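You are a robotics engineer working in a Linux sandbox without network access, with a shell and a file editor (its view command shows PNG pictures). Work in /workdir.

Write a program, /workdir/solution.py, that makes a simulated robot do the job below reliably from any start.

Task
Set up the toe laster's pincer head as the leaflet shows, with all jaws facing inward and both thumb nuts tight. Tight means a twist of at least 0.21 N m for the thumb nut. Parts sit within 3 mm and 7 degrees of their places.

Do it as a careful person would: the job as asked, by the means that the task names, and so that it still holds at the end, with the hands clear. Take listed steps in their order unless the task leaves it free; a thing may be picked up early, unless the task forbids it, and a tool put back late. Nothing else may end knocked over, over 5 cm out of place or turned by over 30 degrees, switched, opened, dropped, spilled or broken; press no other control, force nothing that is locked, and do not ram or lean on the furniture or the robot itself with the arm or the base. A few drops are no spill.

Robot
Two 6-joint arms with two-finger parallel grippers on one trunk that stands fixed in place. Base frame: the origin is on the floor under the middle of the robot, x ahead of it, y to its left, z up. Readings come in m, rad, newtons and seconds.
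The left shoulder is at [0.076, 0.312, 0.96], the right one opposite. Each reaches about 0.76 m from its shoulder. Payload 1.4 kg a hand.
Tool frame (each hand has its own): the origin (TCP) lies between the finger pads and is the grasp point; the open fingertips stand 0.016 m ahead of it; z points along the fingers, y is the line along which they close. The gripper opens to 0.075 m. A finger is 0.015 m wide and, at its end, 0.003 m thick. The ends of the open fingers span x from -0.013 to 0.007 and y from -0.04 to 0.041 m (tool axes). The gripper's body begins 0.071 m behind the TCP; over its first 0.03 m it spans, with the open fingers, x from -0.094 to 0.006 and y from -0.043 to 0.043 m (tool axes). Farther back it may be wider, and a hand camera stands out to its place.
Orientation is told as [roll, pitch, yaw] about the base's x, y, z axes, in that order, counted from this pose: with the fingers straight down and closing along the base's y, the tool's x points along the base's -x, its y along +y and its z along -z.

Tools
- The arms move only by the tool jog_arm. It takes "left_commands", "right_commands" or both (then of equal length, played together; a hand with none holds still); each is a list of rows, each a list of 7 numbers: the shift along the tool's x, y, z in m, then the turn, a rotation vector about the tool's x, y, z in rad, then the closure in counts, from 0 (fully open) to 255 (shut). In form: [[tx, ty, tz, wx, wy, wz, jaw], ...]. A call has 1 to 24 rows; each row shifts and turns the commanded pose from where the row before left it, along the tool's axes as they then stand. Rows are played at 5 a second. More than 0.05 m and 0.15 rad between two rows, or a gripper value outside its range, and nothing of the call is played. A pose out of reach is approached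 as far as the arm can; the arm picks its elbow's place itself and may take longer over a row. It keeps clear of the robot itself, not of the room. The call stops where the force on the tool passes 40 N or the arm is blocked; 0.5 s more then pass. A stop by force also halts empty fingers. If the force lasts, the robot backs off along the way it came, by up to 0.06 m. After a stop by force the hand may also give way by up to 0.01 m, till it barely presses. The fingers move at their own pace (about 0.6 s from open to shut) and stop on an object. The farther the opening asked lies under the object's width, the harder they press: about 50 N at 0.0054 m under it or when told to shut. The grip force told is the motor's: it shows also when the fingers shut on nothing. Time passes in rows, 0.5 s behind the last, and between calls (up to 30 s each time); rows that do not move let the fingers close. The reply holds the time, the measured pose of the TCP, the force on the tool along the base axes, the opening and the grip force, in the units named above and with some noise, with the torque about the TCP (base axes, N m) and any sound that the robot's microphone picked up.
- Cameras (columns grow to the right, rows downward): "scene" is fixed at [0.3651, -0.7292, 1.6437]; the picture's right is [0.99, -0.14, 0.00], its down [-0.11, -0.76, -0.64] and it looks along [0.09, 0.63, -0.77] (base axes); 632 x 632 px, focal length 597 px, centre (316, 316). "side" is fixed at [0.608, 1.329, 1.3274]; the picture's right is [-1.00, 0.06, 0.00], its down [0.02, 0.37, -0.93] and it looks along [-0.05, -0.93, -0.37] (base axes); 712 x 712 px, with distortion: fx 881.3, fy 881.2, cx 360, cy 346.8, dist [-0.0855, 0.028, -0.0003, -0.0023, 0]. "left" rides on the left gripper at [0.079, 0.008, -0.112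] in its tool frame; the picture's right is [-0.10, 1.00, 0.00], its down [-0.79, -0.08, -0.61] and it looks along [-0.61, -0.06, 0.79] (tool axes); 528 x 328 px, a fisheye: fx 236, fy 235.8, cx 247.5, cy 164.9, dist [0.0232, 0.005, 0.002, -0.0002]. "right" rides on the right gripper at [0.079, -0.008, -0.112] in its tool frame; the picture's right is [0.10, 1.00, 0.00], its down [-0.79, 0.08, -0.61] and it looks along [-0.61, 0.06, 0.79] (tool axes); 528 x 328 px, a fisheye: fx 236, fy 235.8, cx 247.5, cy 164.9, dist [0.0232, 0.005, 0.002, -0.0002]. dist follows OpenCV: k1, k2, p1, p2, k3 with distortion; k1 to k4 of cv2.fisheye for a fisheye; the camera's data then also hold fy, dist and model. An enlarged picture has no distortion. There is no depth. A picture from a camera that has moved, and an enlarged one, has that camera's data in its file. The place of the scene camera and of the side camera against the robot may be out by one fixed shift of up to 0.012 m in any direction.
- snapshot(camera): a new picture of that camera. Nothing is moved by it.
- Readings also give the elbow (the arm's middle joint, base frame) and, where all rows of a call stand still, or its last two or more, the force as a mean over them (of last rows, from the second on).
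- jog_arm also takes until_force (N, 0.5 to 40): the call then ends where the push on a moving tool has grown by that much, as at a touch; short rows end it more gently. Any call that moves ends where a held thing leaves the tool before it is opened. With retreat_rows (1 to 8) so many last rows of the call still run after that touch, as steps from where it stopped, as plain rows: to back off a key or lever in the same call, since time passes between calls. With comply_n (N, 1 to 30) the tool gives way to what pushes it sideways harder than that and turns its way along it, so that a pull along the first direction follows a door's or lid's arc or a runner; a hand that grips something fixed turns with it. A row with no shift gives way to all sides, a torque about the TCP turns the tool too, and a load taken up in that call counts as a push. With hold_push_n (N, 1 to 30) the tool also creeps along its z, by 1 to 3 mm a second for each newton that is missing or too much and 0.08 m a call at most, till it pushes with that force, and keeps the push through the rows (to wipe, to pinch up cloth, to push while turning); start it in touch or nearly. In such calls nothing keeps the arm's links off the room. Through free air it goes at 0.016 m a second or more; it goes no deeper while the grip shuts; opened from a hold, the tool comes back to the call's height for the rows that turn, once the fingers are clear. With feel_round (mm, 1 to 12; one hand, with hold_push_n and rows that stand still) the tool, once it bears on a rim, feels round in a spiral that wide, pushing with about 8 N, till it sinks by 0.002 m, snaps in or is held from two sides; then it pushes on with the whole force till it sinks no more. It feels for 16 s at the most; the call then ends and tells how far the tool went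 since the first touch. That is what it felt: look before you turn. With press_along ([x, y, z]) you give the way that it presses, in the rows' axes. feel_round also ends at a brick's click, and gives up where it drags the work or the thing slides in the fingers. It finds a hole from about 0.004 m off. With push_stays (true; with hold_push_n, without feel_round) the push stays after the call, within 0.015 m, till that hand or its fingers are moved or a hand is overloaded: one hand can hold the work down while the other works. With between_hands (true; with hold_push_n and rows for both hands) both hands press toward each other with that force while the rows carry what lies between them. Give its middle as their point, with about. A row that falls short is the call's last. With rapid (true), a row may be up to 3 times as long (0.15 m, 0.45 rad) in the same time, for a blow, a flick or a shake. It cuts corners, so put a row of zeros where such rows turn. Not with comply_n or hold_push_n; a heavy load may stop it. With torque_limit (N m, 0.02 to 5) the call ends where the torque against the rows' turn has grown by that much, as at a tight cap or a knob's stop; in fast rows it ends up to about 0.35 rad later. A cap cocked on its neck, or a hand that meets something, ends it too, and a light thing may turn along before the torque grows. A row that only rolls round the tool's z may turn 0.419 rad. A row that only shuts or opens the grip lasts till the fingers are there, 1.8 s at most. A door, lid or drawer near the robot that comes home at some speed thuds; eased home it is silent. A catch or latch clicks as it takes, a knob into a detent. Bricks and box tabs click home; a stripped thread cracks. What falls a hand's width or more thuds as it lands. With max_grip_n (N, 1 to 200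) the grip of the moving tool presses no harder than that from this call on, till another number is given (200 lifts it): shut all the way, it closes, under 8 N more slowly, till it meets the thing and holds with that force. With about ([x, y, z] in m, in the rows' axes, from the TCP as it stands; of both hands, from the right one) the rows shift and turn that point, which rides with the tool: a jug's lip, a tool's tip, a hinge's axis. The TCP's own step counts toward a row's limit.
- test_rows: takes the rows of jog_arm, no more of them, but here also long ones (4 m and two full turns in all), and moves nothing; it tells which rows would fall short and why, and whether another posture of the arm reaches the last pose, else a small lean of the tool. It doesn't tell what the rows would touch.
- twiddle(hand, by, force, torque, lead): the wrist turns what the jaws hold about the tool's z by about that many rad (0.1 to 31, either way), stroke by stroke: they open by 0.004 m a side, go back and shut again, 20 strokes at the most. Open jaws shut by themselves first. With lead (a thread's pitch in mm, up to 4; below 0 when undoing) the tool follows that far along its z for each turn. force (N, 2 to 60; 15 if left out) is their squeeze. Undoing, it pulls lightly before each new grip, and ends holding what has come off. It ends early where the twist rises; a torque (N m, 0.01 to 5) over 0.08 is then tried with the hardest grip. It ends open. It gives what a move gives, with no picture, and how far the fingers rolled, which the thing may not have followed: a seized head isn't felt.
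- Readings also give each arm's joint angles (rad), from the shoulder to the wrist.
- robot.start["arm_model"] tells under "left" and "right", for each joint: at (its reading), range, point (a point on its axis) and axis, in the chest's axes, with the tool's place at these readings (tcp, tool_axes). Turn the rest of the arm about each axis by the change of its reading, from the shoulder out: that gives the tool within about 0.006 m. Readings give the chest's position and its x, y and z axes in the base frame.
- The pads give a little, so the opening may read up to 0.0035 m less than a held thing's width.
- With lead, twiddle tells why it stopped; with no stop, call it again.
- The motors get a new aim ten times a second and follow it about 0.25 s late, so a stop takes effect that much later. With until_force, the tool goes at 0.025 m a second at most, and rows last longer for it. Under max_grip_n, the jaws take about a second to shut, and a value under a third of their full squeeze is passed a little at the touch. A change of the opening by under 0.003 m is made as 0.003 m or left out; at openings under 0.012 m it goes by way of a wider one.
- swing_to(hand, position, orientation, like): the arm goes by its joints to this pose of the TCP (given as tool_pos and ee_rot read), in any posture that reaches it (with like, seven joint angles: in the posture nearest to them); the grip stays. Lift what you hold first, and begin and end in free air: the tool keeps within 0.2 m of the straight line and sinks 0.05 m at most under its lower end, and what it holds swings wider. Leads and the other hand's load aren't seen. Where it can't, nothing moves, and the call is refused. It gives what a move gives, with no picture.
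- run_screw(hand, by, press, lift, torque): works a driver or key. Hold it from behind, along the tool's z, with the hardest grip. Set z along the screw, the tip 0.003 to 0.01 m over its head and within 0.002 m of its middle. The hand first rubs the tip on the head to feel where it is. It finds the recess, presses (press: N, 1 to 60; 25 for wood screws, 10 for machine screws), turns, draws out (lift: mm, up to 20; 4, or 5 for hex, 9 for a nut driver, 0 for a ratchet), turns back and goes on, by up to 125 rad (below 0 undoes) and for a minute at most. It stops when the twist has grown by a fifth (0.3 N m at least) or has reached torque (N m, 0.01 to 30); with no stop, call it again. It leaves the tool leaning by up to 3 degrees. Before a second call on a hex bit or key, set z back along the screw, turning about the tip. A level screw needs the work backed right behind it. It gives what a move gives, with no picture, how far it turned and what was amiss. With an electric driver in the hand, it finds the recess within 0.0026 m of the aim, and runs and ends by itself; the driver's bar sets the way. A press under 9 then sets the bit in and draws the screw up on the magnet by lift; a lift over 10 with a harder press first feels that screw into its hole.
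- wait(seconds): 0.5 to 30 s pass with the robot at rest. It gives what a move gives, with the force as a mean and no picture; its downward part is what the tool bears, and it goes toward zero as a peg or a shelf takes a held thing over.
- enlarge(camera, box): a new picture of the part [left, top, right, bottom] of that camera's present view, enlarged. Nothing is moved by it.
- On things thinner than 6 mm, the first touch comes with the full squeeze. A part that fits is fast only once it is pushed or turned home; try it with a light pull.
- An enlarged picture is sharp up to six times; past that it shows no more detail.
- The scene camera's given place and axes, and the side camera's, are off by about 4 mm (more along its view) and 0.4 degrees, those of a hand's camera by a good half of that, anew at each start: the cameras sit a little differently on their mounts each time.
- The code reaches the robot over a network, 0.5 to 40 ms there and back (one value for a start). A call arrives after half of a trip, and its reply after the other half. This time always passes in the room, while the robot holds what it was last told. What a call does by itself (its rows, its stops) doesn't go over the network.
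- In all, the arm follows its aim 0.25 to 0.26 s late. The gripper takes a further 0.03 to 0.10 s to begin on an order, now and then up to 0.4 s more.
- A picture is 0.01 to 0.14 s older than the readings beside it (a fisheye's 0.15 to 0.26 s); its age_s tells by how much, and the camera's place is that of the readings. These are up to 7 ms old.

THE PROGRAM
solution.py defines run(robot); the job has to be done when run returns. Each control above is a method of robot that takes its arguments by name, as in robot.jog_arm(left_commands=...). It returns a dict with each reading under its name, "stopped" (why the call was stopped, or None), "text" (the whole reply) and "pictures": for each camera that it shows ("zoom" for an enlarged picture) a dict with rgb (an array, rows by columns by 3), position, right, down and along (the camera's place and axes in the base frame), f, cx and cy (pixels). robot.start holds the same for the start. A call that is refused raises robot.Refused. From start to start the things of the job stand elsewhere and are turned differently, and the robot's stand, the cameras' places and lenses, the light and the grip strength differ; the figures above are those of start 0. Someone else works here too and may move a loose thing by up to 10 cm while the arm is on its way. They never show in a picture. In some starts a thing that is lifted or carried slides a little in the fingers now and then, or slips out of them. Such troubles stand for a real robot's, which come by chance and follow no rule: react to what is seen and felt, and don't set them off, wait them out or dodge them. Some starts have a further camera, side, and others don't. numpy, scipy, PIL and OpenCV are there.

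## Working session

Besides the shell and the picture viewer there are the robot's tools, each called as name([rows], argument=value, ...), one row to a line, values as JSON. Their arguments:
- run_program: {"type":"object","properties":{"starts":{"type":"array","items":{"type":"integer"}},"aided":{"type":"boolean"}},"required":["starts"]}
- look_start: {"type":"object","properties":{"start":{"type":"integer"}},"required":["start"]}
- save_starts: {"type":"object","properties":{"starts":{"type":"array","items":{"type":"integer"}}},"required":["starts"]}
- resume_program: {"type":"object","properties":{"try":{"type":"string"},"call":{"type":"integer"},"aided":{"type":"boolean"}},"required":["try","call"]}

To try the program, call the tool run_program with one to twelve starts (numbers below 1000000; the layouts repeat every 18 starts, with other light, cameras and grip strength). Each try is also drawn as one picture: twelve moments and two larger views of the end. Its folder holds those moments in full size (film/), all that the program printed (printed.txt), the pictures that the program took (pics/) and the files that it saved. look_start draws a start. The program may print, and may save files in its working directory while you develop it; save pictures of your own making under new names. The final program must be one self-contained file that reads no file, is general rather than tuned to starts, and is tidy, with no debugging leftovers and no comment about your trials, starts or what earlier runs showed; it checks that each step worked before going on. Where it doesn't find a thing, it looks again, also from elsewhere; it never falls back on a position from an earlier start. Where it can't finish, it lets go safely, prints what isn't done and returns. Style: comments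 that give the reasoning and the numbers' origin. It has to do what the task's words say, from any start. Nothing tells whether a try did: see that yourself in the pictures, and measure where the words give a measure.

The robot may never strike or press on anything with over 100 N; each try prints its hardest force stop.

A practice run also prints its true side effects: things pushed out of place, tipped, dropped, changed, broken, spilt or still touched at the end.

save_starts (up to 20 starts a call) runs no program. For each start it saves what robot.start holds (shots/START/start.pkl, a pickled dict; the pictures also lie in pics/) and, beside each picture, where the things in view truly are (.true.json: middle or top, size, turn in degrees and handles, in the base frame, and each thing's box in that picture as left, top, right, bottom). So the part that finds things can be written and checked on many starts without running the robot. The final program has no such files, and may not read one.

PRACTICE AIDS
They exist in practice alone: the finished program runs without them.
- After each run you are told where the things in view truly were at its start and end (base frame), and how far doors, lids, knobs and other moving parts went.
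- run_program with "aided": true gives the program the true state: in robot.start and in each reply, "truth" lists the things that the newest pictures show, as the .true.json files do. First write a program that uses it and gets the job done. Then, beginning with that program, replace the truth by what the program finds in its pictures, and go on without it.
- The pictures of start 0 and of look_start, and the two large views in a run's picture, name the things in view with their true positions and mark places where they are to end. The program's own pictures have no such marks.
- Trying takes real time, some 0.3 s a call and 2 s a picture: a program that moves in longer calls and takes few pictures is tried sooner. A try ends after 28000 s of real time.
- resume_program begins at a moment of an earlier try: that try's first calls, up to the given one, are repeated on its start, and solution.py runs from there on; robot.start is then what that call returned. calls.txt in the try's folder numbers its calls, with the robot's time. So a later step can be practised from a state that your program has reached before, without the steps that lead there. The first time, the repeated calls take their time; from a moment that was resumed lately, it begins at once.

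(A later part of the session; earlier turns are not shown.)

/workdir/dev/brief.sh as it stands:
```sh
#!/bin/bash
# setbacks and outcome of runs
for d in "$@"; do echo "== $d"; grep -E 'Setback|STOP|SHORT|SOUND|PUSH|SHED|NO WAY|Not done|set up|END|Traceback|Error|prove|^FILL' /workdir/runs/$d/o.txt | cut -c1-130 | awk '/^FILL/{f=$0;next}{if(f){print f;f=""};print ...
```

run_program(starts=[108,112,118,119,123,125], aided=true)

```text
start 108: the program ran to its end; ended at 2454 s after 1718 calls; force stops 0; side effects: none; picture: runs/040_start108/film.png
truly, at the start (base frame, m): toe pincer middle [0.388, -0.402, 0.777], turned 126.0 degrees; corner pincer middle [0.544, 0.252, 0.777], turned 136.0 degrees; corner pincer middle [0.473, -0.481, 0.777], turned -93.0 degrees; side pincer middle [0.423, 0.332, 0.783], turned -99.0 degrees; side pincer middle [0.458, -0.225, 0.783], turned -94.0 degrees; side pincer middle [0.408, 0.241, 0.783], turned -99.0 degrees; side pincer middle [0.401, 0.196, 0.783], turned -99.0 degrees; insole pad middle [0.422, 0.058, 0.75], turned -10.0 degrees; last guide middle [0.41, -0.112, 0.759], turned -101.0 degrees; wiper plate middle [0.674, 0.415, 0.745], turned 38.0 degrees; wiper plate middle [0.651, -0.369, 0.745], turned 51.0 degrees; thumb nut middle [0.598, 0.1, 0.748], turned -54.0 degrees; thumb nut middle [0.624, -0.226, 0.748], turned -2.0 degrees; pincer holder middle [0.459, -0.28, 0.75], turned -94.0 degrees; pincer holder middle [0.417, 0.263, 0.75], turned -99.0 degrees
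truly, at the end (base frame, m): toe pincer middle [0.648, -0.05, 0.789], turned -90.0 degrees; corner pincer middle [0.632, -0.084, 0.789], turned -137.0 degrees; corner pincer middle [0.632, -0.016, 0.789], turned -43.0 degrees; side pincer middle [0.554, 0.003, 0.789], turned 11.0 degrees; side pincer middle [0.595, 0.003, 0.789], turned -13.0 degrees; side pincer middle [0.554, -0.104, 0.789], turned 170.0 degrees; side pincer middle [0.595, -0.103, 0.789], turned -167.0 degrees; insole pad middle [0.585, -0.05, 0.8], turned -90.0 degrees; last guide middle [0.49, -0.05, 0.799], turned -90.0 degrees; wiper plate middle [0.614, 0.019, 0.833], turned -90.0 degrees; wiper plate middle [0.614, -0.12, 0.833], turned 90.0 degrees; thumb nut middle [0.547, -0.162, 0.846], turned -158.0 degrees; thumb nut middle [0.547, 0.062, 0.846], turned -8.0 degrees

start 112: the program ran to its end; ended at 1453 s after 916 calls; force stops 0; side effects: none; picture: runs/040_start112/film.png
truly, at the start (base frame, m): toe pincer middle [0.243, -0.545, 0.777], turned 136.0 degrees; corner pincer middle [0.264, 0.114, 0.777], turned -132.0 degrees; corner pincer middle [0.213, -0.148, 0.777], turned 88.0 degrees; side pincer middle [0.336, 0.26, 0.783], turned -90.0 degrees; side pincer middle [0.256, -0.339, 0.783], turned -81.0 degrees; side pincer middle [0.337, 0.168, 0.783], turned -90.0 degrees; side pincer middle [0.337, 0.122, 0.783], turned -90.0 degrees; insole pad middle [0.418, 0.012, 0.75], turned 116.0 degrees; last guide middle [0.527, -0.331, 0.759], turned 103.0 degrees; wiper plate middle [0.583, 0.152, 0.745], turned -135.0 degrees; wiper plate middle [0.465, -0.502, 0.745], turned 79.0 degrees; thumb nut middle [0.57, -0.146, 0.748], turned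 10.0 degrees; thumb nut middle [0.191, -0.48, 0.748], turned 0.0 degrees; pincer holder middle [0.269, -0.393, 0.75], turned -81.0 degrees; pincer holder middle [0.341, 0.191, 0.75], turned -90.0 degrees
truly, at the end (base frame, m): toe pincer middle [0.449, -0.15, 0.789], turned -90.0 degrees; corner pincer middle [0.432, -0.115, 0.789], turned -43.0 degrees; corner pincer middle [0.432, -0.184, 0.789], turned -137.0 degrees; side pincer middle [0.354, -0.204, 0.789], turned 169.0 degrees; side pincer middle [0.396, -0.097, 0.789], turned -13.0 degrees; side pincer middle [0.354, -0.097, 0.789], turned 11.0 degrees; side pincer middle [0.395, -0.203, 0.789], turned -168.0 degrees; insole pad middle [0.385, -0.15, 0.8], turned -90.0 degrees; last guide middle [0.29, -0.15, 0.799], turned -90.0 degrees; wiper plate middle [0.416, -0.08, 0.833], turned -90.0 degrees; wiper plate middle [0.415, -0.22, 0.833], turned 90.0 degrees; thumb nut middle [0.347, -0.262, 0.846], turned -63.0 degrees; thumb nut middle [0.347, -0.038, 0.846], turned 137.0 degrees; pincer holder middle [0.268, -0.393, 0.75], turned -81.0 degrees

start 118: the program ran to its end; ended at 2075 s after 1372 calls; force stops 0; side effects: none; picture: runs/040_start118/film.png
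truly, at the start (base frame, m): toe pincer middle [0.462, -0.257, 0.777], turned 64.0 degrees; corner pincer middle [0.543, 0.193, 0.777], turned 179.0 degrees; corner pincer middle [0.486, -0.323, 0.777], turned -55.0 degrees; side pincer middle [0.381, 0.279, 0.783], turned -99.0 degrees; side pincer middle [0.36, -0.359, 0.783], turned -66.0 degrees; side pincer middle [0.367, 0.188, 0.783], turned -99.0 degrees; side pincer middle [0.36, 0.143, 0.783], turned -99.0 degrees; insole pad middle [0.665, 0.064, 0.75], turned -171.0 degrees; last guide middle [0.375, -0.112, 0.759], turned 144.0 degrees; wiper plate middle [0.695, 0.287, 0.745], turned 100.0 degrees; wiper plate middle [0.563, -0.434, 0.745], turned 86.0 degrees; thumb nut middle [0.69, -0.161, 0.748], turned -18.0 degrees; thumb nut middle [0.606, -0.283, 0.748], turned 35.0 degrees; pincer holder middle [0.386, -0.407, 0.75], turned -66.0 degrees; pincer holder middle [0.375, 0.21, 0.75], turned -99.0 degrees
truly, at the end (base frame, m): toe pincer middle [0.598, -0.1, 0.789], turned -90.0 degrees; corner pincer middle [0.582, -0.135, 0.789], turned -137.0 degrees; corner pincer middle [0.582, -0.065, 0.789], turned -43.0 degrees; side pincer middle [0.504, -0.153, 0.789], turned 170.0 degrees; side pincer middle [0.545, -0.047, 0.789], turned -13.0 degrees; side pincer middle [0.505, -0.047, 0.789], turned 10.0 degrees; side pincer middle [0.545, -0.153, 0.789], turned -167.0 degrees; insole pad middle [0.535, -0.1, 0.8], turned -90.0 degrees; last guide middle [0.44, -0.1, 0.799], turned -90.0 degrees; wiper plate middle [0.565, -0.03, 0.833], turned -90.0 degrees; wiper plate middle [0.565, -0.17, 0.833], turned 90.0 degrees; thumb nut middle [0.69, -0.161, 0.748], turned -18.0 degrees; thumb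 nut middle [0.497, 0.012, 0.846], turned 30.0 degrees

start 119: the program ran to its end; ended at 572 s after 437 calls; force stops 0; side effects: none; picture: runs/040_start119/film.png
truly, at the start (base frame, m): toe pincer middle [0.238, -0.145, 0.777], turned -144.0 degrees; corner pincer middle [0.184, 0.035, 0.777], turned 43.0 degrees; corner pincer middle [0.323, -0.497, 0.777], turned 37.0 degrees; side pincer middle [0.212, 0.261, 0.783], turned -83.0 degrees; side pincer middle [0.243, -0.266, 0.783], turned -82.0 degrees; side pincer middle [0.223, 0.169, 0.783], turned -83.0 degrees; side pincer middle [0.229, 0.124, 0.783], turned -83.0 degrees; insole pad middle [0.4, 0.387, 0.75], turned 156.0 degrees; last guide middle [0.449, -0.217, 0.759], turned -118.0 degrees; wiper plate middle [0.385, 0.163, 0.745], turned 107.0 degrees; wiper plate middle [0.42, -0.377, 0.745], turned 90.0 degrees; thumb nut middle [0.568, -0.093, 0.748], turned 70.0 degrees; thumb nut middle [0.568, -0.201, 0.748], turned 132.0 degrees; pincer holder middle [0.225, 0.193, 0.75], turned -83.0 degrees; pincer holder middle [0.254, -0.32, 0.75], turned -82.0 degrees
truly, at the end (base frame, m): toe pincer middle [0.449, -0.05, 0.789], turned -90.0 degrees; corner pincer middle [0.184, 0.035, 0.777], turned 43.0 degrees; corner pincer middle [0.432, -0.015, 0.789], turned -43.0 degrees; side pincer middle [0.212, 0.261, 0.783], turned -83.0 degrees; side pincer middle [0.243, -0.266, 0.783], turned -82.0 degrees; side pincer middle [0.223, 0.169, 0.783], turned -83.0 degrees; side pincer middle [0.229, 0.124, 0.783], turned -83.0 degrees; insole pad middle [0.4, 0.387, 0.75], turned 156.0 degrees; last guide middle [0.449, -0.217, 0.759], turned -118.0 degrees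; wiper plate middle [0.385, 0.163, 0.745], turned 107.0 degrees; wiper plate middle [0.42, -0.377, 0.745], turned 90.0 degrees; thumb nut middle [0.568, -0.093, 0.748], turned 70.0 degrees; thumb nut middle [0.568, -0.201, 0.748], turned 132.0 degrees; pincer holder middle [0.254, -0.32, 0.75], turned -82.0 degrees; pincer holder middle [0.225, 0.193, 0.75], turned -83.0 degrees

start 123: the program ran to its end; ended at 1493 s after 894 calls; force stops 0; side effects: none; picture: runs/040_start123/film.png
truly, at the start (base frame, m): toe pincer middle [0.324, -0.213, 0.777], turned 167.0 degrees; corner pincer middle [0.365, 0.317, 0.777], turned -100.0 degrees; corner pincer middle [0.236, -0.462, 0.777], turned -48.0 degrees; side pincer middle [0.26, 0.4, 0.783], turned -87.0 degrees; side pincer middle [0.245, -0.22, 0.783], turned -90.0 degrees; side pincer middle [0.265, 0.308, 0.783], turned -87.0 degrees; side pincer middle [0.268, 0.262, 0.783], turned -87.0 degrees; insole pad middle [0.489, 0.252, 0.75], turned 90.0 degrees; last guide middle [0.477, -0.225, 0.759], turned 104.0 degrees; wiper plate middle [0.55, 0.391, 0.745], turned 175.0 degrees; wiper plate middle [0.433, -0.352, 0.745], turned 86.0 degrees; thumb nut middle [0.565, 0.104, 0.748], turned -53.0 degrees; thumb nut middle [0.244, -0.096, 0.748], turned -153.0 degrees; pincer holder middle [0.25, -0.275, 0.75], turned -90.0 degrees; pincer holder middle [0.268, 0.331, 0.75], turned -87.0 degrees; leaflet middle [0.734, -0.098, 0.873], turned -81.0 degrees
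truly, at the end (base frame, m): toe pincer middle [0.448, 0.0, 0.789], turned -90.0 degrees; corner pincer middle [0.433, 0.034, 0.789], turned -42.0 degrees; corner pincer middle [0.432, -0.035, 0.789], turned -137.0 degrees; side pincer middle [0.354, -0.054, 0.789], turned 169.0 degrees; side pincer middle [0.395, 0.053, 0.789], turned -13.0 degrees; side pincer middle [0.355, 0.054, 0.789], turned 11.0 degrees; side pincer middle [0.395, -0.053, 0.789], turned -167.0 degrees; insole pad middle [0.385, 0.0, 0.8], turned -90.0 degrees; last guide middle [0.29, 0.0, 0.799], turned -90.0 degrees; wiper plate middle [0.415, 0.07, 0.833], turned -90.0 degrees; wiper plate middle [0.415, -0.07, 0.833], turned 90.0 degrees; thumb nut middle [0.347, -0.112, 0.846], turned -96.0 degrees; thumb nut middle [0.347, 0.112, 0.846], turned 2.0 degrees; pincer holder middle [0.268, 0.331, 0.75], turned -87.0 degrees; pincer holder middle [0.249, -0.275, 0.75], turned -90.0 degrees

start 125: the program ran to its end; ended at 3777 s after 4830 calls; force stops 0; side effects: none; picture: runs/040_start125/film.png
truly, at the start (base frame, m): toe pincer middle [0.573, -0.624, 0.777], turned 15.0 degrees; corner pincer middle [0.469, 0.071, 0.777], turned 141.0 degrees; corner pincer middle [0.29, -0.318, 0.777], turned 45.0 degrees; side pincer middle [0.341, 0.186, 0.783], turned -75.0 degrees; side pincer middle [0.373, -0.437, 0.783], turned -94.0 degrees; side pincer middle [0.365, 0.098, 0.783], turned -75.0 degrees; side pincer middle [0.376, 0.053, 0.783], turned -75.0 degrees; insole pad middle [0.328, -0.131, 0.75], turned 164.0 degrees; last guide middle [0.604, -0.421, 0.759], turned 18.0 degrees; wiper plate middle [0.625, 0.155, 0.745], turned -62.0 degrees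; wiper plate middle [0.52, -0.527, 0.745], turned 90.0 degrees; thumb nut middle [0.498, 0.003, 0.748], turned 48.0 degrees; thumb nut middle [0.584, -0.364, 0.748], turned 94.0 degrees; pincer holder middle [0.363, 0.121, 0.75], turned -75.0 degrees; pincer holder middle [0.373, -0.492, 0.75], turned -94.0 degrees
truly, at the end (base frame, m): toe pincer middle [0.548, -0.2, 0.789], turned -90.0 degrees; corner pincer middle [0.532, -0.235, 0.789], turned -137.0 degrees; corner pincer middle [0.532, -0.166, 0.789], turned -43.0 degrees; side pincer middle [0.454, -0.254, 0.789], turned 169.0 degrees; side pincer middle [0.496, -0.148, 0.789], turned -13.0 degrees; side pincer middle [0.454, -0.146, 0.789], turned 10.0 degrees; side pincer middle [0.495, -0.254, 0.789], turned -167.0 degrees; insole pad middle [0.485, -0.2, 0.8], turned -90.0 degrees; last guide middle [0.39, -0.2, 0.799], turned -90.0 degrees; wiper plate middle [0.548, 0.163, 0.745], turned -131.0 degrees; wiper plate middle [0.52, -0.527, 0.745], turned 90.0 degrees; thumb nut middle [0.498, 0.003, 0.748], turned 48.0 degrees; thumb nut middle [0.584, -0.364, 0.748], turned 94.0 degrees; pincer holder middle [0.373, -0.492, 0.75], turned -94.0 degrees
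```

```bash
/workdir/dev/brief.sh 040_start108 040_start112 040_start118 040_start119 040_start123 | grep -v 'prove False' | grep -v 'torque grew' | cut -c1-120
```

```text
== 040_start108
FILL toe pincer #71 t109 r121
  PUSH wiper plate left [690 342 740]y128 -> [669 363 740]y144 cost 3.2 tool [686 431 759]y150T145 #71 t109 r124
  PUSH wiper plate left [685 348 740]y133 -> [635 348 740]y133 cost 3.0 tool [681 418 760]y-30T145 #88 t159 r170
FILL wiper plate #519 t708 r854
Setback: the fingers missed the wiper plate.
  PUSH wiper plate left [668 347 741]y130 -> [607 323 741]y113 cost 2.8 tool [672 421 760]y30T145 #543 t744 r892
  PUSH wiper plate left [649 339 740]y124 -> [589 317 740]y107 cost 2.6 tool [660 415 759]y30T145 #559 t780 r927
  PUSH wiper plate left [643 333 740]y121 -> [582 312 740]y105 cost 2.6 tool [656 406 760]y-30T145 #576 t820 r971
Setback: the wiper plate does not sit in its place.
Setback: the wiper plate does not go into its place.
      STOP#1040 swing_to stopped (right hand): the held thing left the tool; the commanded pose is now the measured one
Setback: the wiper plate has slipped out.
  NO WAY wiper plate #1057 t1284 r1546
Setback: no grip takes the wiper plate to its place.
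  NO WAY wiper plate #1070 t1316 r1590
Setback: no grip takes the wiper plate to its place.
  NO WAY wiper plate #1084 t1353 r1637
Setback: no grip takes the wiper plate to its place.
FILL thumb nut #1232 t1499 r1835
   prove True #1412 t1950 r2272
FILL thumb nut #1415 t1952 r2276
      SHORT#1713 right row 1 (row 1: the arm can't take that pose from this posture; short by 0.0 m and 0.07 rad)
   prove True #1713 t2444 r2845
The head is set up and both thumb nuts are tight.
END #1718 t2454
== 040_start112
FILL wiper plate #494 t608 r803
Setback: the wiper plate is not where it was.
FILL thumb nut #545 t667 r871
   prove True #738 t1050 r1255
FILL thumb nut #741 t1053 r1258
Setback: the thumb nut is not where it was.
   prove True #912 t1445 r1663
The head is set up and both thumb nuts are tight.
END #916 t1453
== 040_start118
FILL toe pincer #69 t95 r114
  PUSH insole pad left [671 66 740]y-81 -> [684 71 740]y-57 cost 5.2 tool [630 53 757]y-15T125 #69 t95 r116
  PUSH insole pad left [691 73 739]y-67 -> [712 50 739]y-26 cost 4.8 tool [646 114 759]y-45T135 #85 t142 r150
FILL corner pincer #156 t249 r273
      STOP#165 jog_arm stopped in row 6 (right hand): the held thing left the tool; the commanded pose is now the measur
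Setback: the corner pincer did not come up.
      STOP#221 jog_arm stopped in row 6 (right hand): the held thing left the tool; the commanded pose is now the measur
Setback: the right arm was held up.
FILL side pincer #473 t690 r845
      STOP#504 swing_to stopped (right hand): the arm was blocked (hand on something outside); the commanded pose is now
Setback: the fingers missed the side pincer.
FILL wiper plate #717 t1005 r1196
Setback: the wiper plate does not sit in its place.
FILL thumb nut #945 t1286 r1491
   prove True #1235 t1740 r2006
FILL thumb nut #1238 t1743 r2010
  NO WAY thumb nut #1238 t1743 r2011
Setback: no grip takes the thumb nut to its place.
  NO WAY thumb nut #1246 t1762 r2028
Setback: no grip takes the thumb nut to its place.
  NO WAY thumb nut #1255 t1784 r2049
Setback: no grip takes the thumb nut to its place.
  NO WAY thumb nut #1263 t1805 r2066
Setback: no grip takes the thumb nut to its place.
  NO WAY thumb nut #1272 t1824 r2083
Setback: no grip takes the thumb nut to its place.
  NO WAY thumb nut #1281 t1844 r2101
Setback: no grip takes the thumb nut to its place.
  NO WAY thumb nut #1289 t1865 r2121
Setback: no grip takes the thumb nut to its place.
  NO WAY thumb nut #1298 t1889 r2140
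Setback: no grip takes the thumb nut to its place.
  NO WAY thumb nut #1307 t1910 r2161
Setback: no grip takes the thumb nut to its place.
  NO WAY thumb nut #1315 t1933 r2181
Setback: no grip takes the thumb nut to its place.
  NO WAY thumb nut #1324 t1954 r2198
Setback: no grip takes the thumb nut to its place.
  NO WAY thumb nut #1333 t1975 r2217
Setback: no grip takes the thumb nut to its place.
  NO WAY thumb nut #1341 t1999 r2236
Setback: no grip takes the thumb nut to its place.
  NO WAY thumb nut #1350 t2022 r2255
Setback: no grip takes the thumb nut to its place.
  NO WAY thumb nut #1363 t2052 r2281
Setback: no grip takes the thumb nut to its place.
Not done: thumb nut.
END #1372 t2075
== 040_start119
FILL corner pincer #145 t192 r222
  NO WAY corner pincer #145 t192 r225
Setback: no grip takes the corner pincer to its place.
  NO WAY corner pincer #166 t223 r270
Setback: no grip takes the corner pincer to its place.
  NO WAY corner pincer #184 t245 r312
Setback: no grip takes the corner pincer to its place.
  NO WAY corner pincer #202 t266 r349
Setback: no grip takes the corner pincer to its place.
  NO WAY corner pincer #221 t288 r390
Setback: no grip takes the corner pincer to its place.
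  NO WAY corner pincer #241 t318 r436
Setback: no grip takes the corner pincer to its place.
  NO WAY corner pincer #262 t348 r486
Setback: no grip takes the corner pincer to its place.
  NO WAY corner pincer #278 t363 r513
Setback: no grip takes the corner pincer to its place.
  NO WAY corner pincer #299 t390 r555
Setback: no grip takes the corner pincer to its place.
  NO WAY corner pincer #320 t419 r600
Setback: no grip takes the corner pincer to its place.
  NO WAY corner pincer #338 t440 r638
Setback: no grip takes the corner pincer to its place.
  NO WAY corner pincer #359 t471 r682
Setback: no grip takes the corner pincer to its place.
  NO WAY corner pincer #377 t492 r719
Setback: no grip takes the corner pincer to its place.
  NO WAY corner pincer #398 t522 r761
Setback: no grip takes the corner pincer to its place.
  NO WAY corner pincer #416 t542 r794
Setback: no grip takes the corner pincer to its place.
Not done: corner pincer, side pincer, side pincer, side pincer, side pincer, insole pad, last guide, wiper plate, wiper 
END #437 t572
== 040_start123
FILL thumb nut #542 t710 r898
   prove True #708 t1085 r1277
FILL thumb nut #711 t1088 r1280
   prove True #889 t1482 r1688
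The head is set up and both thumb nuts are tight.
END #894 t1492
```

```bash
/workdir/dev/brief.sh 040_start125 | cut -c1-140 | head -70
```

```text
== 040_start125
FILL wiper plate #465 t563 r754
Setback: the wiper plate does not go into its place.
Setback: the wiper plate does not go into its place.
Setback: the wiper plate does not go into its place.
Setback: the wiper plate does not go into its place.
Setback: the wiper plate does not go into its place.
Setback: the wiper plate does not go into its place.
Setback: the wiper plate does not go into its place.
Setback: the wiper plate does not go into its place.
Setback: the wiper plate does not go into its place.
Setback: the wiper plate does not go into its place.
Setback: the wiper plate does not go into its place.
Setback: the wiper plate does not go into its place.
Setback: the wiper plate does not go into its place.
Setback: the wiper plate does not go into its place.
Setback: the wiper plate does not go into its place.
  SHED #4825 t3764 r5108
Not done: wiper plate, wiper plate, thumb nut, thumb nut.
END #4830 t3777
```

```bash
cd /workdir/runs/040_start125; grep -E '^\s+\+|gauged|fixtures' o.txt | head -22; awk '/^FILL wiper/{p=1} p' o.txt | head -60 | cut -c1-140
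```

```text
fixtures [483 -199 740]y-0 [725 -312 743]y8 [np.float64(-1.15), np.float64(-1.15)] #2 t0 r2
gauged left 9 [483 -199 740]y-0 #25 t42 r38
gauged right 9 [482 -200 740]y-0 #47 t89 r82
    + pincer holder [361 121 740]y15 
    + pincer holder [370 -492 740]y-4 
    + wiper plate [543 160 740]y28 
    + wiper plate [448 -569 750]y-155T180 
    + insole pad [326 -127 740]y-106 
    + toe pincer [568 -619 740]y-75 
    + thumb nut [580 -364 740]y4 
    + last guide [601 -421 740]y108 
    + corner pincer [463 68 740]y51 
    + corner pincer [284 -314 740]y-45 
    + thumb nut [495 3 740]y2 
    + side pincer [343 189 745]y-165 
    + side pincer [378 55 746]y-165 
    + side pincer [366 102 744]y-165 
    + side pincer [374 -436 745]y175 
FILL wiper plate #465 t563 r754
  way wiper plate left [543 160 740]y28 cost 3.4 tilt 40>40 w48 seat #465 t563 r756
    sight wiper plate v098 s0.78 m0.82 f0.93 n270 [1.4 0.0 2.9 -0.1 -0.4 0.0]
      line 1 [0.7 1.2 -0.1 -0.2 -0.2 -0.0] F [-1 0 0]
      line 1 [0.7 -0.1 0.5 -0.3 -0.2 -0.3] F [-1 1 1]
      settle 1 [0.7 0.0 0.7 -0.2 0.2 0.1] F [-2 1 -0]
      line 1 [16.4 -5.2 19.1 -1.2 -3.9 0.1] F [0 0 -5]
    load v099 s0.77 m0.83 f0.86 n210 [0.3 0.2 1.1 0.1 -1.1 -0.2] w47.9
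  way wiper plate left held cost 0.7 tilt 40>39 w48 seat #478 t583 r773
    load v100 s0.45 m0.48 f0.65 n208 [-1.8 0.1 -0.1 0.5 0.7 0.2] w47.9
    head m0.80 393 [2.5 1.0 1.2 0.1 -0.2 0.2]
      v101
      line 1 [6.8 -1.5 4.6 -0.7 -1.7 0.7] F [1 -2 1]
      settle 0 [6.1 -4.7 4.8 -1.4 -1.2 0.3] F [-2 4 -2]
    load v102 s0.80 m0.85 f0.67 n207 [0.5 0.0 -2.5 -0.2 5.2 -0.1] w47.9
    head m0.80 404 [2.0 1.5 0.4 0.2 -0.2 0.2]
      v103
      line 1 [5.9 -3.6 3.0 -1.3 -1.5 0.7] F [-0 0 0]
      settle 0 [2.8 -2.7 3.1 -0.8 -0.4 0.0] F [-2 3 -3]
      sink 0.0 [0.4 -0.2 1.6 -0.4 -0.0 -0.0] F [0 -0 -0]
    load v104 s0.69 m0.91 f0.63 n46 [1.8 -0.0 2.6 0.4 17.4 -0.6] w47.9
    head m0.75 456 [1.3 1.9 -0.4 0.2 -0.1 0.2]
      v105
      line 1 [0.8 0.8 13.0 -0.1 -0.8 0.3] F [3 -2 -4]
    load v106 s0.66 m0.91 f0.56 n48 [0.0 -0.1 0.0 0.1 -0.3 -0.2] w47.9
    head m0.76 456 [1.2 0.3 1.3 0.1 -0.3 0.0]
      v107
      line 1 [-2.3 -0.7 20.2 0.6 -2.2 0.3] F [6 -4 -5]
      settle 0 [2.5 -0.3 4.8 -0.6 -0.4 0.7] F [-2 0 -3]
    load v108 s0.35 m0.43 f0.46 n223 [2.3 6.9 -15.2 0.7 5.0 -0.8] w47.9
    head m0.83 462 [1.3 1.5 1.1 0.1 -0.2 0.3]
      v109
      line 1 [9.7 -7.2 12.4 -3.3 -2.8 1.3] F [-0 2 -0]
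      settle 0 [1.6 -3.3 3.0 -0.7 -0.8 0.2] F [1 -1 -2]
      sink 3.0 [-1.1 0.1 -3.0 0.3 -0.1 0.1] F [0 -0 1]
    load v110 s0.11 m0.34 f-0.14 n178 [0.0 0.0 0.0 0.0 0.0 0.0] w47.9
    head m0.83 366 [0.8 0.8 -0.0 0.0 -0.1 0.2]
      v111
      line 1 [2.7 -3.2 10.9 -1.1 -0.8 0.1] F [0 -0 -3]
    load v112 s0.10 m0.30 f-0.17 n190 [0.0 0.0 0.0 0.0 0.0 0.0] w47.9
    head m0.83 365 [1.2 1.1 0.5 -0.0 -0.2 0.3]
      v113
      line 1 [3.8 -3.9 8.7 -1.1 -1.3 0.6] F [1 0 -2]
      settle 1 [-0.0 -0.1 0.6 0.1 -0.1 0.0] F [2 -3 -2]
    load v114 s0.12 m0.32 f0.03 n216 [0.0 0.0 0.0 0.0 0.0 0.0] w47.9
    head m0.83 358 [1.1 -0.0 2.7 -0.2 -0.2 0.2]
      v115
      settle 0 [1.0 -1.4 2.1 -0.2 -0.5 0.1] F [0 -0 -1]
      sink 2.2 [-0.5 -0.1 -2.2 0.1 -0.1 0.2] F [-0 -1 2]
    load v116 s0.11 m0.34 f-0.12 n177 [0.0 0.0 0.0 0.0 0.0 0.0] w47.9
    head m0.83 367 [0.8 1.1 -0.2 0.1 -0.1 0.2]
      v117
      line 1 [2.2 -3.0 9.4 -1.0 -0.7 0.0] F [1 -0 -3]
    load v118 s0.10 m0.29 f-0.13 n184 [0.0 0.0 0.0 0.0 0.0 0.0] w47.9
    head m0.83 361 [1.4 0.1 1.8 -0.1 -0.2 0.2]
      v119
      line 1 [1.3 -3.9 9.7 -1.2 -0.8 -0.4] F [2 -2 -2]
      settle 0 [1.4 -2.6 2.8 -0.5 -0.6 -0.1] F [-0 2 -2]
    load v120 s0.12 m0.30 f0.09 n216 [0.0 0.0 0.0 0.0 0.0 0.0] w47.9
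    head m0.85 372 [1.2 1.0 1.1 0.0 -0.2 0.2]
```

```bash
cd /workdir/src; cat b_models.py
```

```text
# ================================================================ the kit
# All sizes are in mm and were measured on enlarged pictures of the parts, taken from all sides.
# The head's frame: origin under the middle of its base plate, x toward the toe.

SIDEWAYS = frame(np.array([EX, EZ, -EY]).T)     # for outlines drawn in the x-z plane
SOCKETS = [(68, 0, 0)] + [(x, s * y, s * turn) for x, y, turn in
                          [(50.1, 37.8, 47.2), (11.4, 57.3, 77.2), (-31.3, 58.1, 100.5)] for s in (1, -1)]


def peg(outline, tip, z0, z1, chamfer, hide=''):
    return [Prism(outline, z0, z1 - chamfer, False, hide=hide),
            Prism(outline, z1 - chamfer, z1, False, taper=tip, hide='bs')]


def head_solid():
    outer, inner = np.arccos(-40 / 98), np.arccos(-40 / 63)
    horseshoe = np.vstack([arc(98, 78, -outer, outer, 41, (-12, 0)), arc(63, 43, inner, -inner, 41, (-12, 0))])
    prisms = [Prism(box_ring(250, 270, corner=15), 0, 12, fillet=1, hide='b'),
              Prism(horseshoe, 12, 30, False, [box_ring(18.6, 16.6, (x, y), a) for x, y, a in SOCKETS], hide='bs')]
    for x, top in ((-4, 50), (-95, 40)):
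        prisms += [Prism(circle(25, (x, 0)), 12, top, False, hide='b')]
        prisms += peg(box_ring(12, 12, (x, 0)), box_ring(8.8, 8.8, (x, 0)), top, top + 13, 2.8)
    for s in (1, -1):
        prisms += [Prism(circle(16, (98.8, 62 * s)), 12, 88, False, hide='b'),
                   Prism(span(-56, 30, 99 * s, 125 * s), 12, 88, fillet=3, hide='b')]
        for x, top in ((-38, 107), (14, 101)):
            prisms += peg(circle(8.2, (x, 112 * s)), circle(5.2, (x, 112 * s)), 88, top, 1.5, 'bt')
        prisms += [Prism(circle(9.4, (x, 120 * s), 12), 12, 15, False, hide='bs') for x in (110, -110)]
    return Solid(prisms, 2)


def pincer_solid(width):
    """Origin under the foot of the steel shank, jaws toward x."""
    front = [(9, 48), (17.9, 67.4), (15.6, 71.4), (8, 66.8), (1.2, 48)]
    rear = [(-1.2, 48), (6.4, 67.1), (14, 71.9), (12.2, 73.9), (-2.9, 66), (-9, 48)]
    return Solid([Prism(box_ring(14.8, 12.8), 0, 2.8, False, taper=box_ring(18, 16), hide='ts'),
                  Prism(box_ring(18, 16), 2.8, 30, False), Prism(box_ring(17.6, 15.6), 30, 48, hide='bt')]
                 + [Prism(jaw, -width / 2, width / 2, pose=SIDEWAYS) for jaw in (front, rear)], 1, 0.1)


def pad_solid():
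    """Origin at the mouth of its square socket, the round tip toward x."""
    outline = np.vstack([arc(40, 24, -np.pi / 2, np.pi / 2, 17), [(-32, 23), (-32, -23)]])
    return Solid([Prism(outline, 0, 14, holes=[box_ring(12.6, 12.6)], hide='t'), Prism(outline, 14, 20, hide='b')])


def guide_solid():
    """Origin at the mouth of its square socket; the hollow opens toward x."""
    ring, half = box_ring(28, 54, corner=3), np.arccos(3.45 / 24.2)
    top = np.vstack([[(14, 25.5), (11, 27)], ring[6:18], [(11, -27), (14, -25.5)],
                     arc(24.2, 24.2, np.pi + half, np.pi - half, 17, (17.45, 0))])
    return Solid([Prism(ring, 0, 19, holes=[box_ring(12.6, 12.6)], hide='t'), Prism(ring, 19, 20, hide='bt'), Prism(top, 20, 38, hide='b'),
                  Prism(span(13.9, 14, -22, 22), 19, 20, hide='bs')])


def plate_solid():
    """Origin under the stud's hole, x toward the pin's hole. Turned over, it fits the right side."""
    hollow = arc(98.8, 80, np.arcsin(12.5 / 80), np.arccos(-43.7 / 98.8), 25, (26, -112))
    outline = np.vstack([[(-17.7, 16), (88.3, 16), (154.2, -36.7), (154.2, -99.5)], hollow])
    return Solid([Prism(outline, 0, 10, holes=[circle(8.6), circle(8.6, (52, 0))], hide='s')], 2.5, 0.3)


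def nut_solid():
    """The knob has twelve sides, near enough to a circle; its collar goes below."""
    return Solid([Prism(circle(29.6, n=28), 5.4, 16, holes=[circle(8.8)]), Prism(circle(17.2), 0, 5.4, hide='t')], 1, 0.3)


def holder_solid():
    """Its sockets lie along the middle line, y; holders differ in how many they have."""
    return Solid([Prism(box_ring(60, 190, corner=5), 0, 20)], 2.5)


def leaflet_solid():
    """The board leans back at 60 degrees on a foot; origin under the middle of its lower edge."""
    return Solid([Prism(span(0, 306, -210, 210), -1, 0, pose=frame(rot(-60 * DEG * EY)), hide='bs'),
                  Prism([(3, 0), (193, 0), (154, 260)], -205, 205, False, pose=SIDEWAYS, hide='bts')], 6)


# ================================================================ the hand
# Tool frame; read off pictures of the gripper taken square-on against a millimetre grid.

# Sections through one finger: z, its -x edge, its +x edge, its thickness.
FINGER = [(16, -6.5, 6.5, 3), (0, -18, 6.5, 5.5), (-20, -34, 6.5, 10), (-37, -53, 6.5, 17), (-48, -71, 7, 21),
          (-57, -96, 7, 24), (-73, -96, 7, 24)]


def finger_solid(s):
    """The finger on the side s of y, as it lies when the hand is shut."""
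    return Solid([Prism(span(a1, b1, 0, s * t1), z1, z0, taper=span(a0, b0, 0, s * t0), hide='bt' if z0 < 16 else 'b')
                  for (z0, a0, b0, t0), (z1, a1, b1, t1) in zip(FINGER, FINGER[1:])], 0.6)


FINGERS = {s: finger_solid(s) for s in (1, -1)}
PALM = Solid([Prism(span(-96, 7, -42, 42), -93, -57), Prism(circle(59, (-44, 0), 12), -200, -93)])
HAND_CAMERA = Solid([Prism(span(72, 103, -20, 20), -139, -108), Prism(span(-15, 72, -13, 13), -131, -120)])
# The wrist motor stands out forward from the link that carries the roll joint.
WRIST = Solid([Prism(span(30, 100, -34, 34), -34, 45), Prism(span(-35, 35, -38, 38), 0, 105)])
FOREARM = Solid([Prism([(-45, -40), (45, -40), (280, 20), (280, 100), (20, 100)], -45, 45, pose=SIDEWAYS)])
UPPER_ARM = Solid([Prism(span(-50, 50, -55, 55), -45, 305)])
# Base frame: the plate that carries both arms, and their two feet. The robot keeps clear of itself by its
# readings, so the plate is taken 10 mm larger.
TRUNK = Solid([Prism(span(-83, 176, -430, 430), 790, 870)] + [Prism(circle(120, (60, y)), 860, 1000) for y in (300, -300)])
```

```bash
cd /workdir/dev; cat mont.py; cat > vm.py <<'EOF'
import sys,cv2,numpy as np
# vm.py run n1 n2 ... : montage of traced views
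run=sys.argv[1];ims=[]
for n in sys.argv[2:]:
    im=cv2.imread('/workdir/runs/%s/v%03d.jpg'%(run,int(n)));s=min(520/im.shape[1],400/im.shape[0]);im=cv2.resize(im,None,fx=s,fy=s,interpolation=cv2.INTER_AREA)
    c=np.zeros((400,520,3),np.uint8);c[:im.shape[0],:im.shape[1]]=im;cv2.putText(c,n,(5,20),0,.7,(0,255,255),2);ims.append(c)
while len(ims)%3: ims.append(np.zeros((400,520,3),np.uint8))
cv2.imwrite('/workdir/view/m.jpg',np.vstack([np.hstack(ims[k:k+3]) for k in range(0,len(ims),3)]))
EOF
python3 vm.py 040_start125 98 99 100 102 104 105 108 110 111
```

```text
import sys, cv2, numpy as np
def mont(files, cols, out, scale=1.0, labels=None):
    ims=[cv2.imread(f) if isinstance(f,str) else f for f in files]
    ims=[cv2.resize(i,None,fx=scale,fy=scale,interpolation=cv2.INTER_AREA if scale<1 else cv2.INTER_CUBIC) for i in ims]
    h=max(i.shape[0] for i in ims); w=max(i.shape[1] for i in ims)
    rows=(len(ims)+cols-1)//cols
    M=np.zeros((rows*h,cols*w,3),np.uint8)
    for k,i in enumerate(ims):
        r,c=divmod(k,cols); M[r*h:r*h+i.shape[0],c*w:c*w+i.shape[1]]=i
        if labels: cv2.putText(M,str(labels[k]),(c*w+3,r*h+14),cv2.FONT_HERSHEY_SIMPLEX,0.5,(0,255,255),1)
    cv2.imwrite(out,M)
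if __name__=='__main__':
    out=sys.argv[1]; cols=int(sys.argv[2]); sc=float(sys.argv[3])
    mont(sys.argv[4:],cols,out,sc,[f.split('/')[-1] for f in sys.argv[4:]])
```

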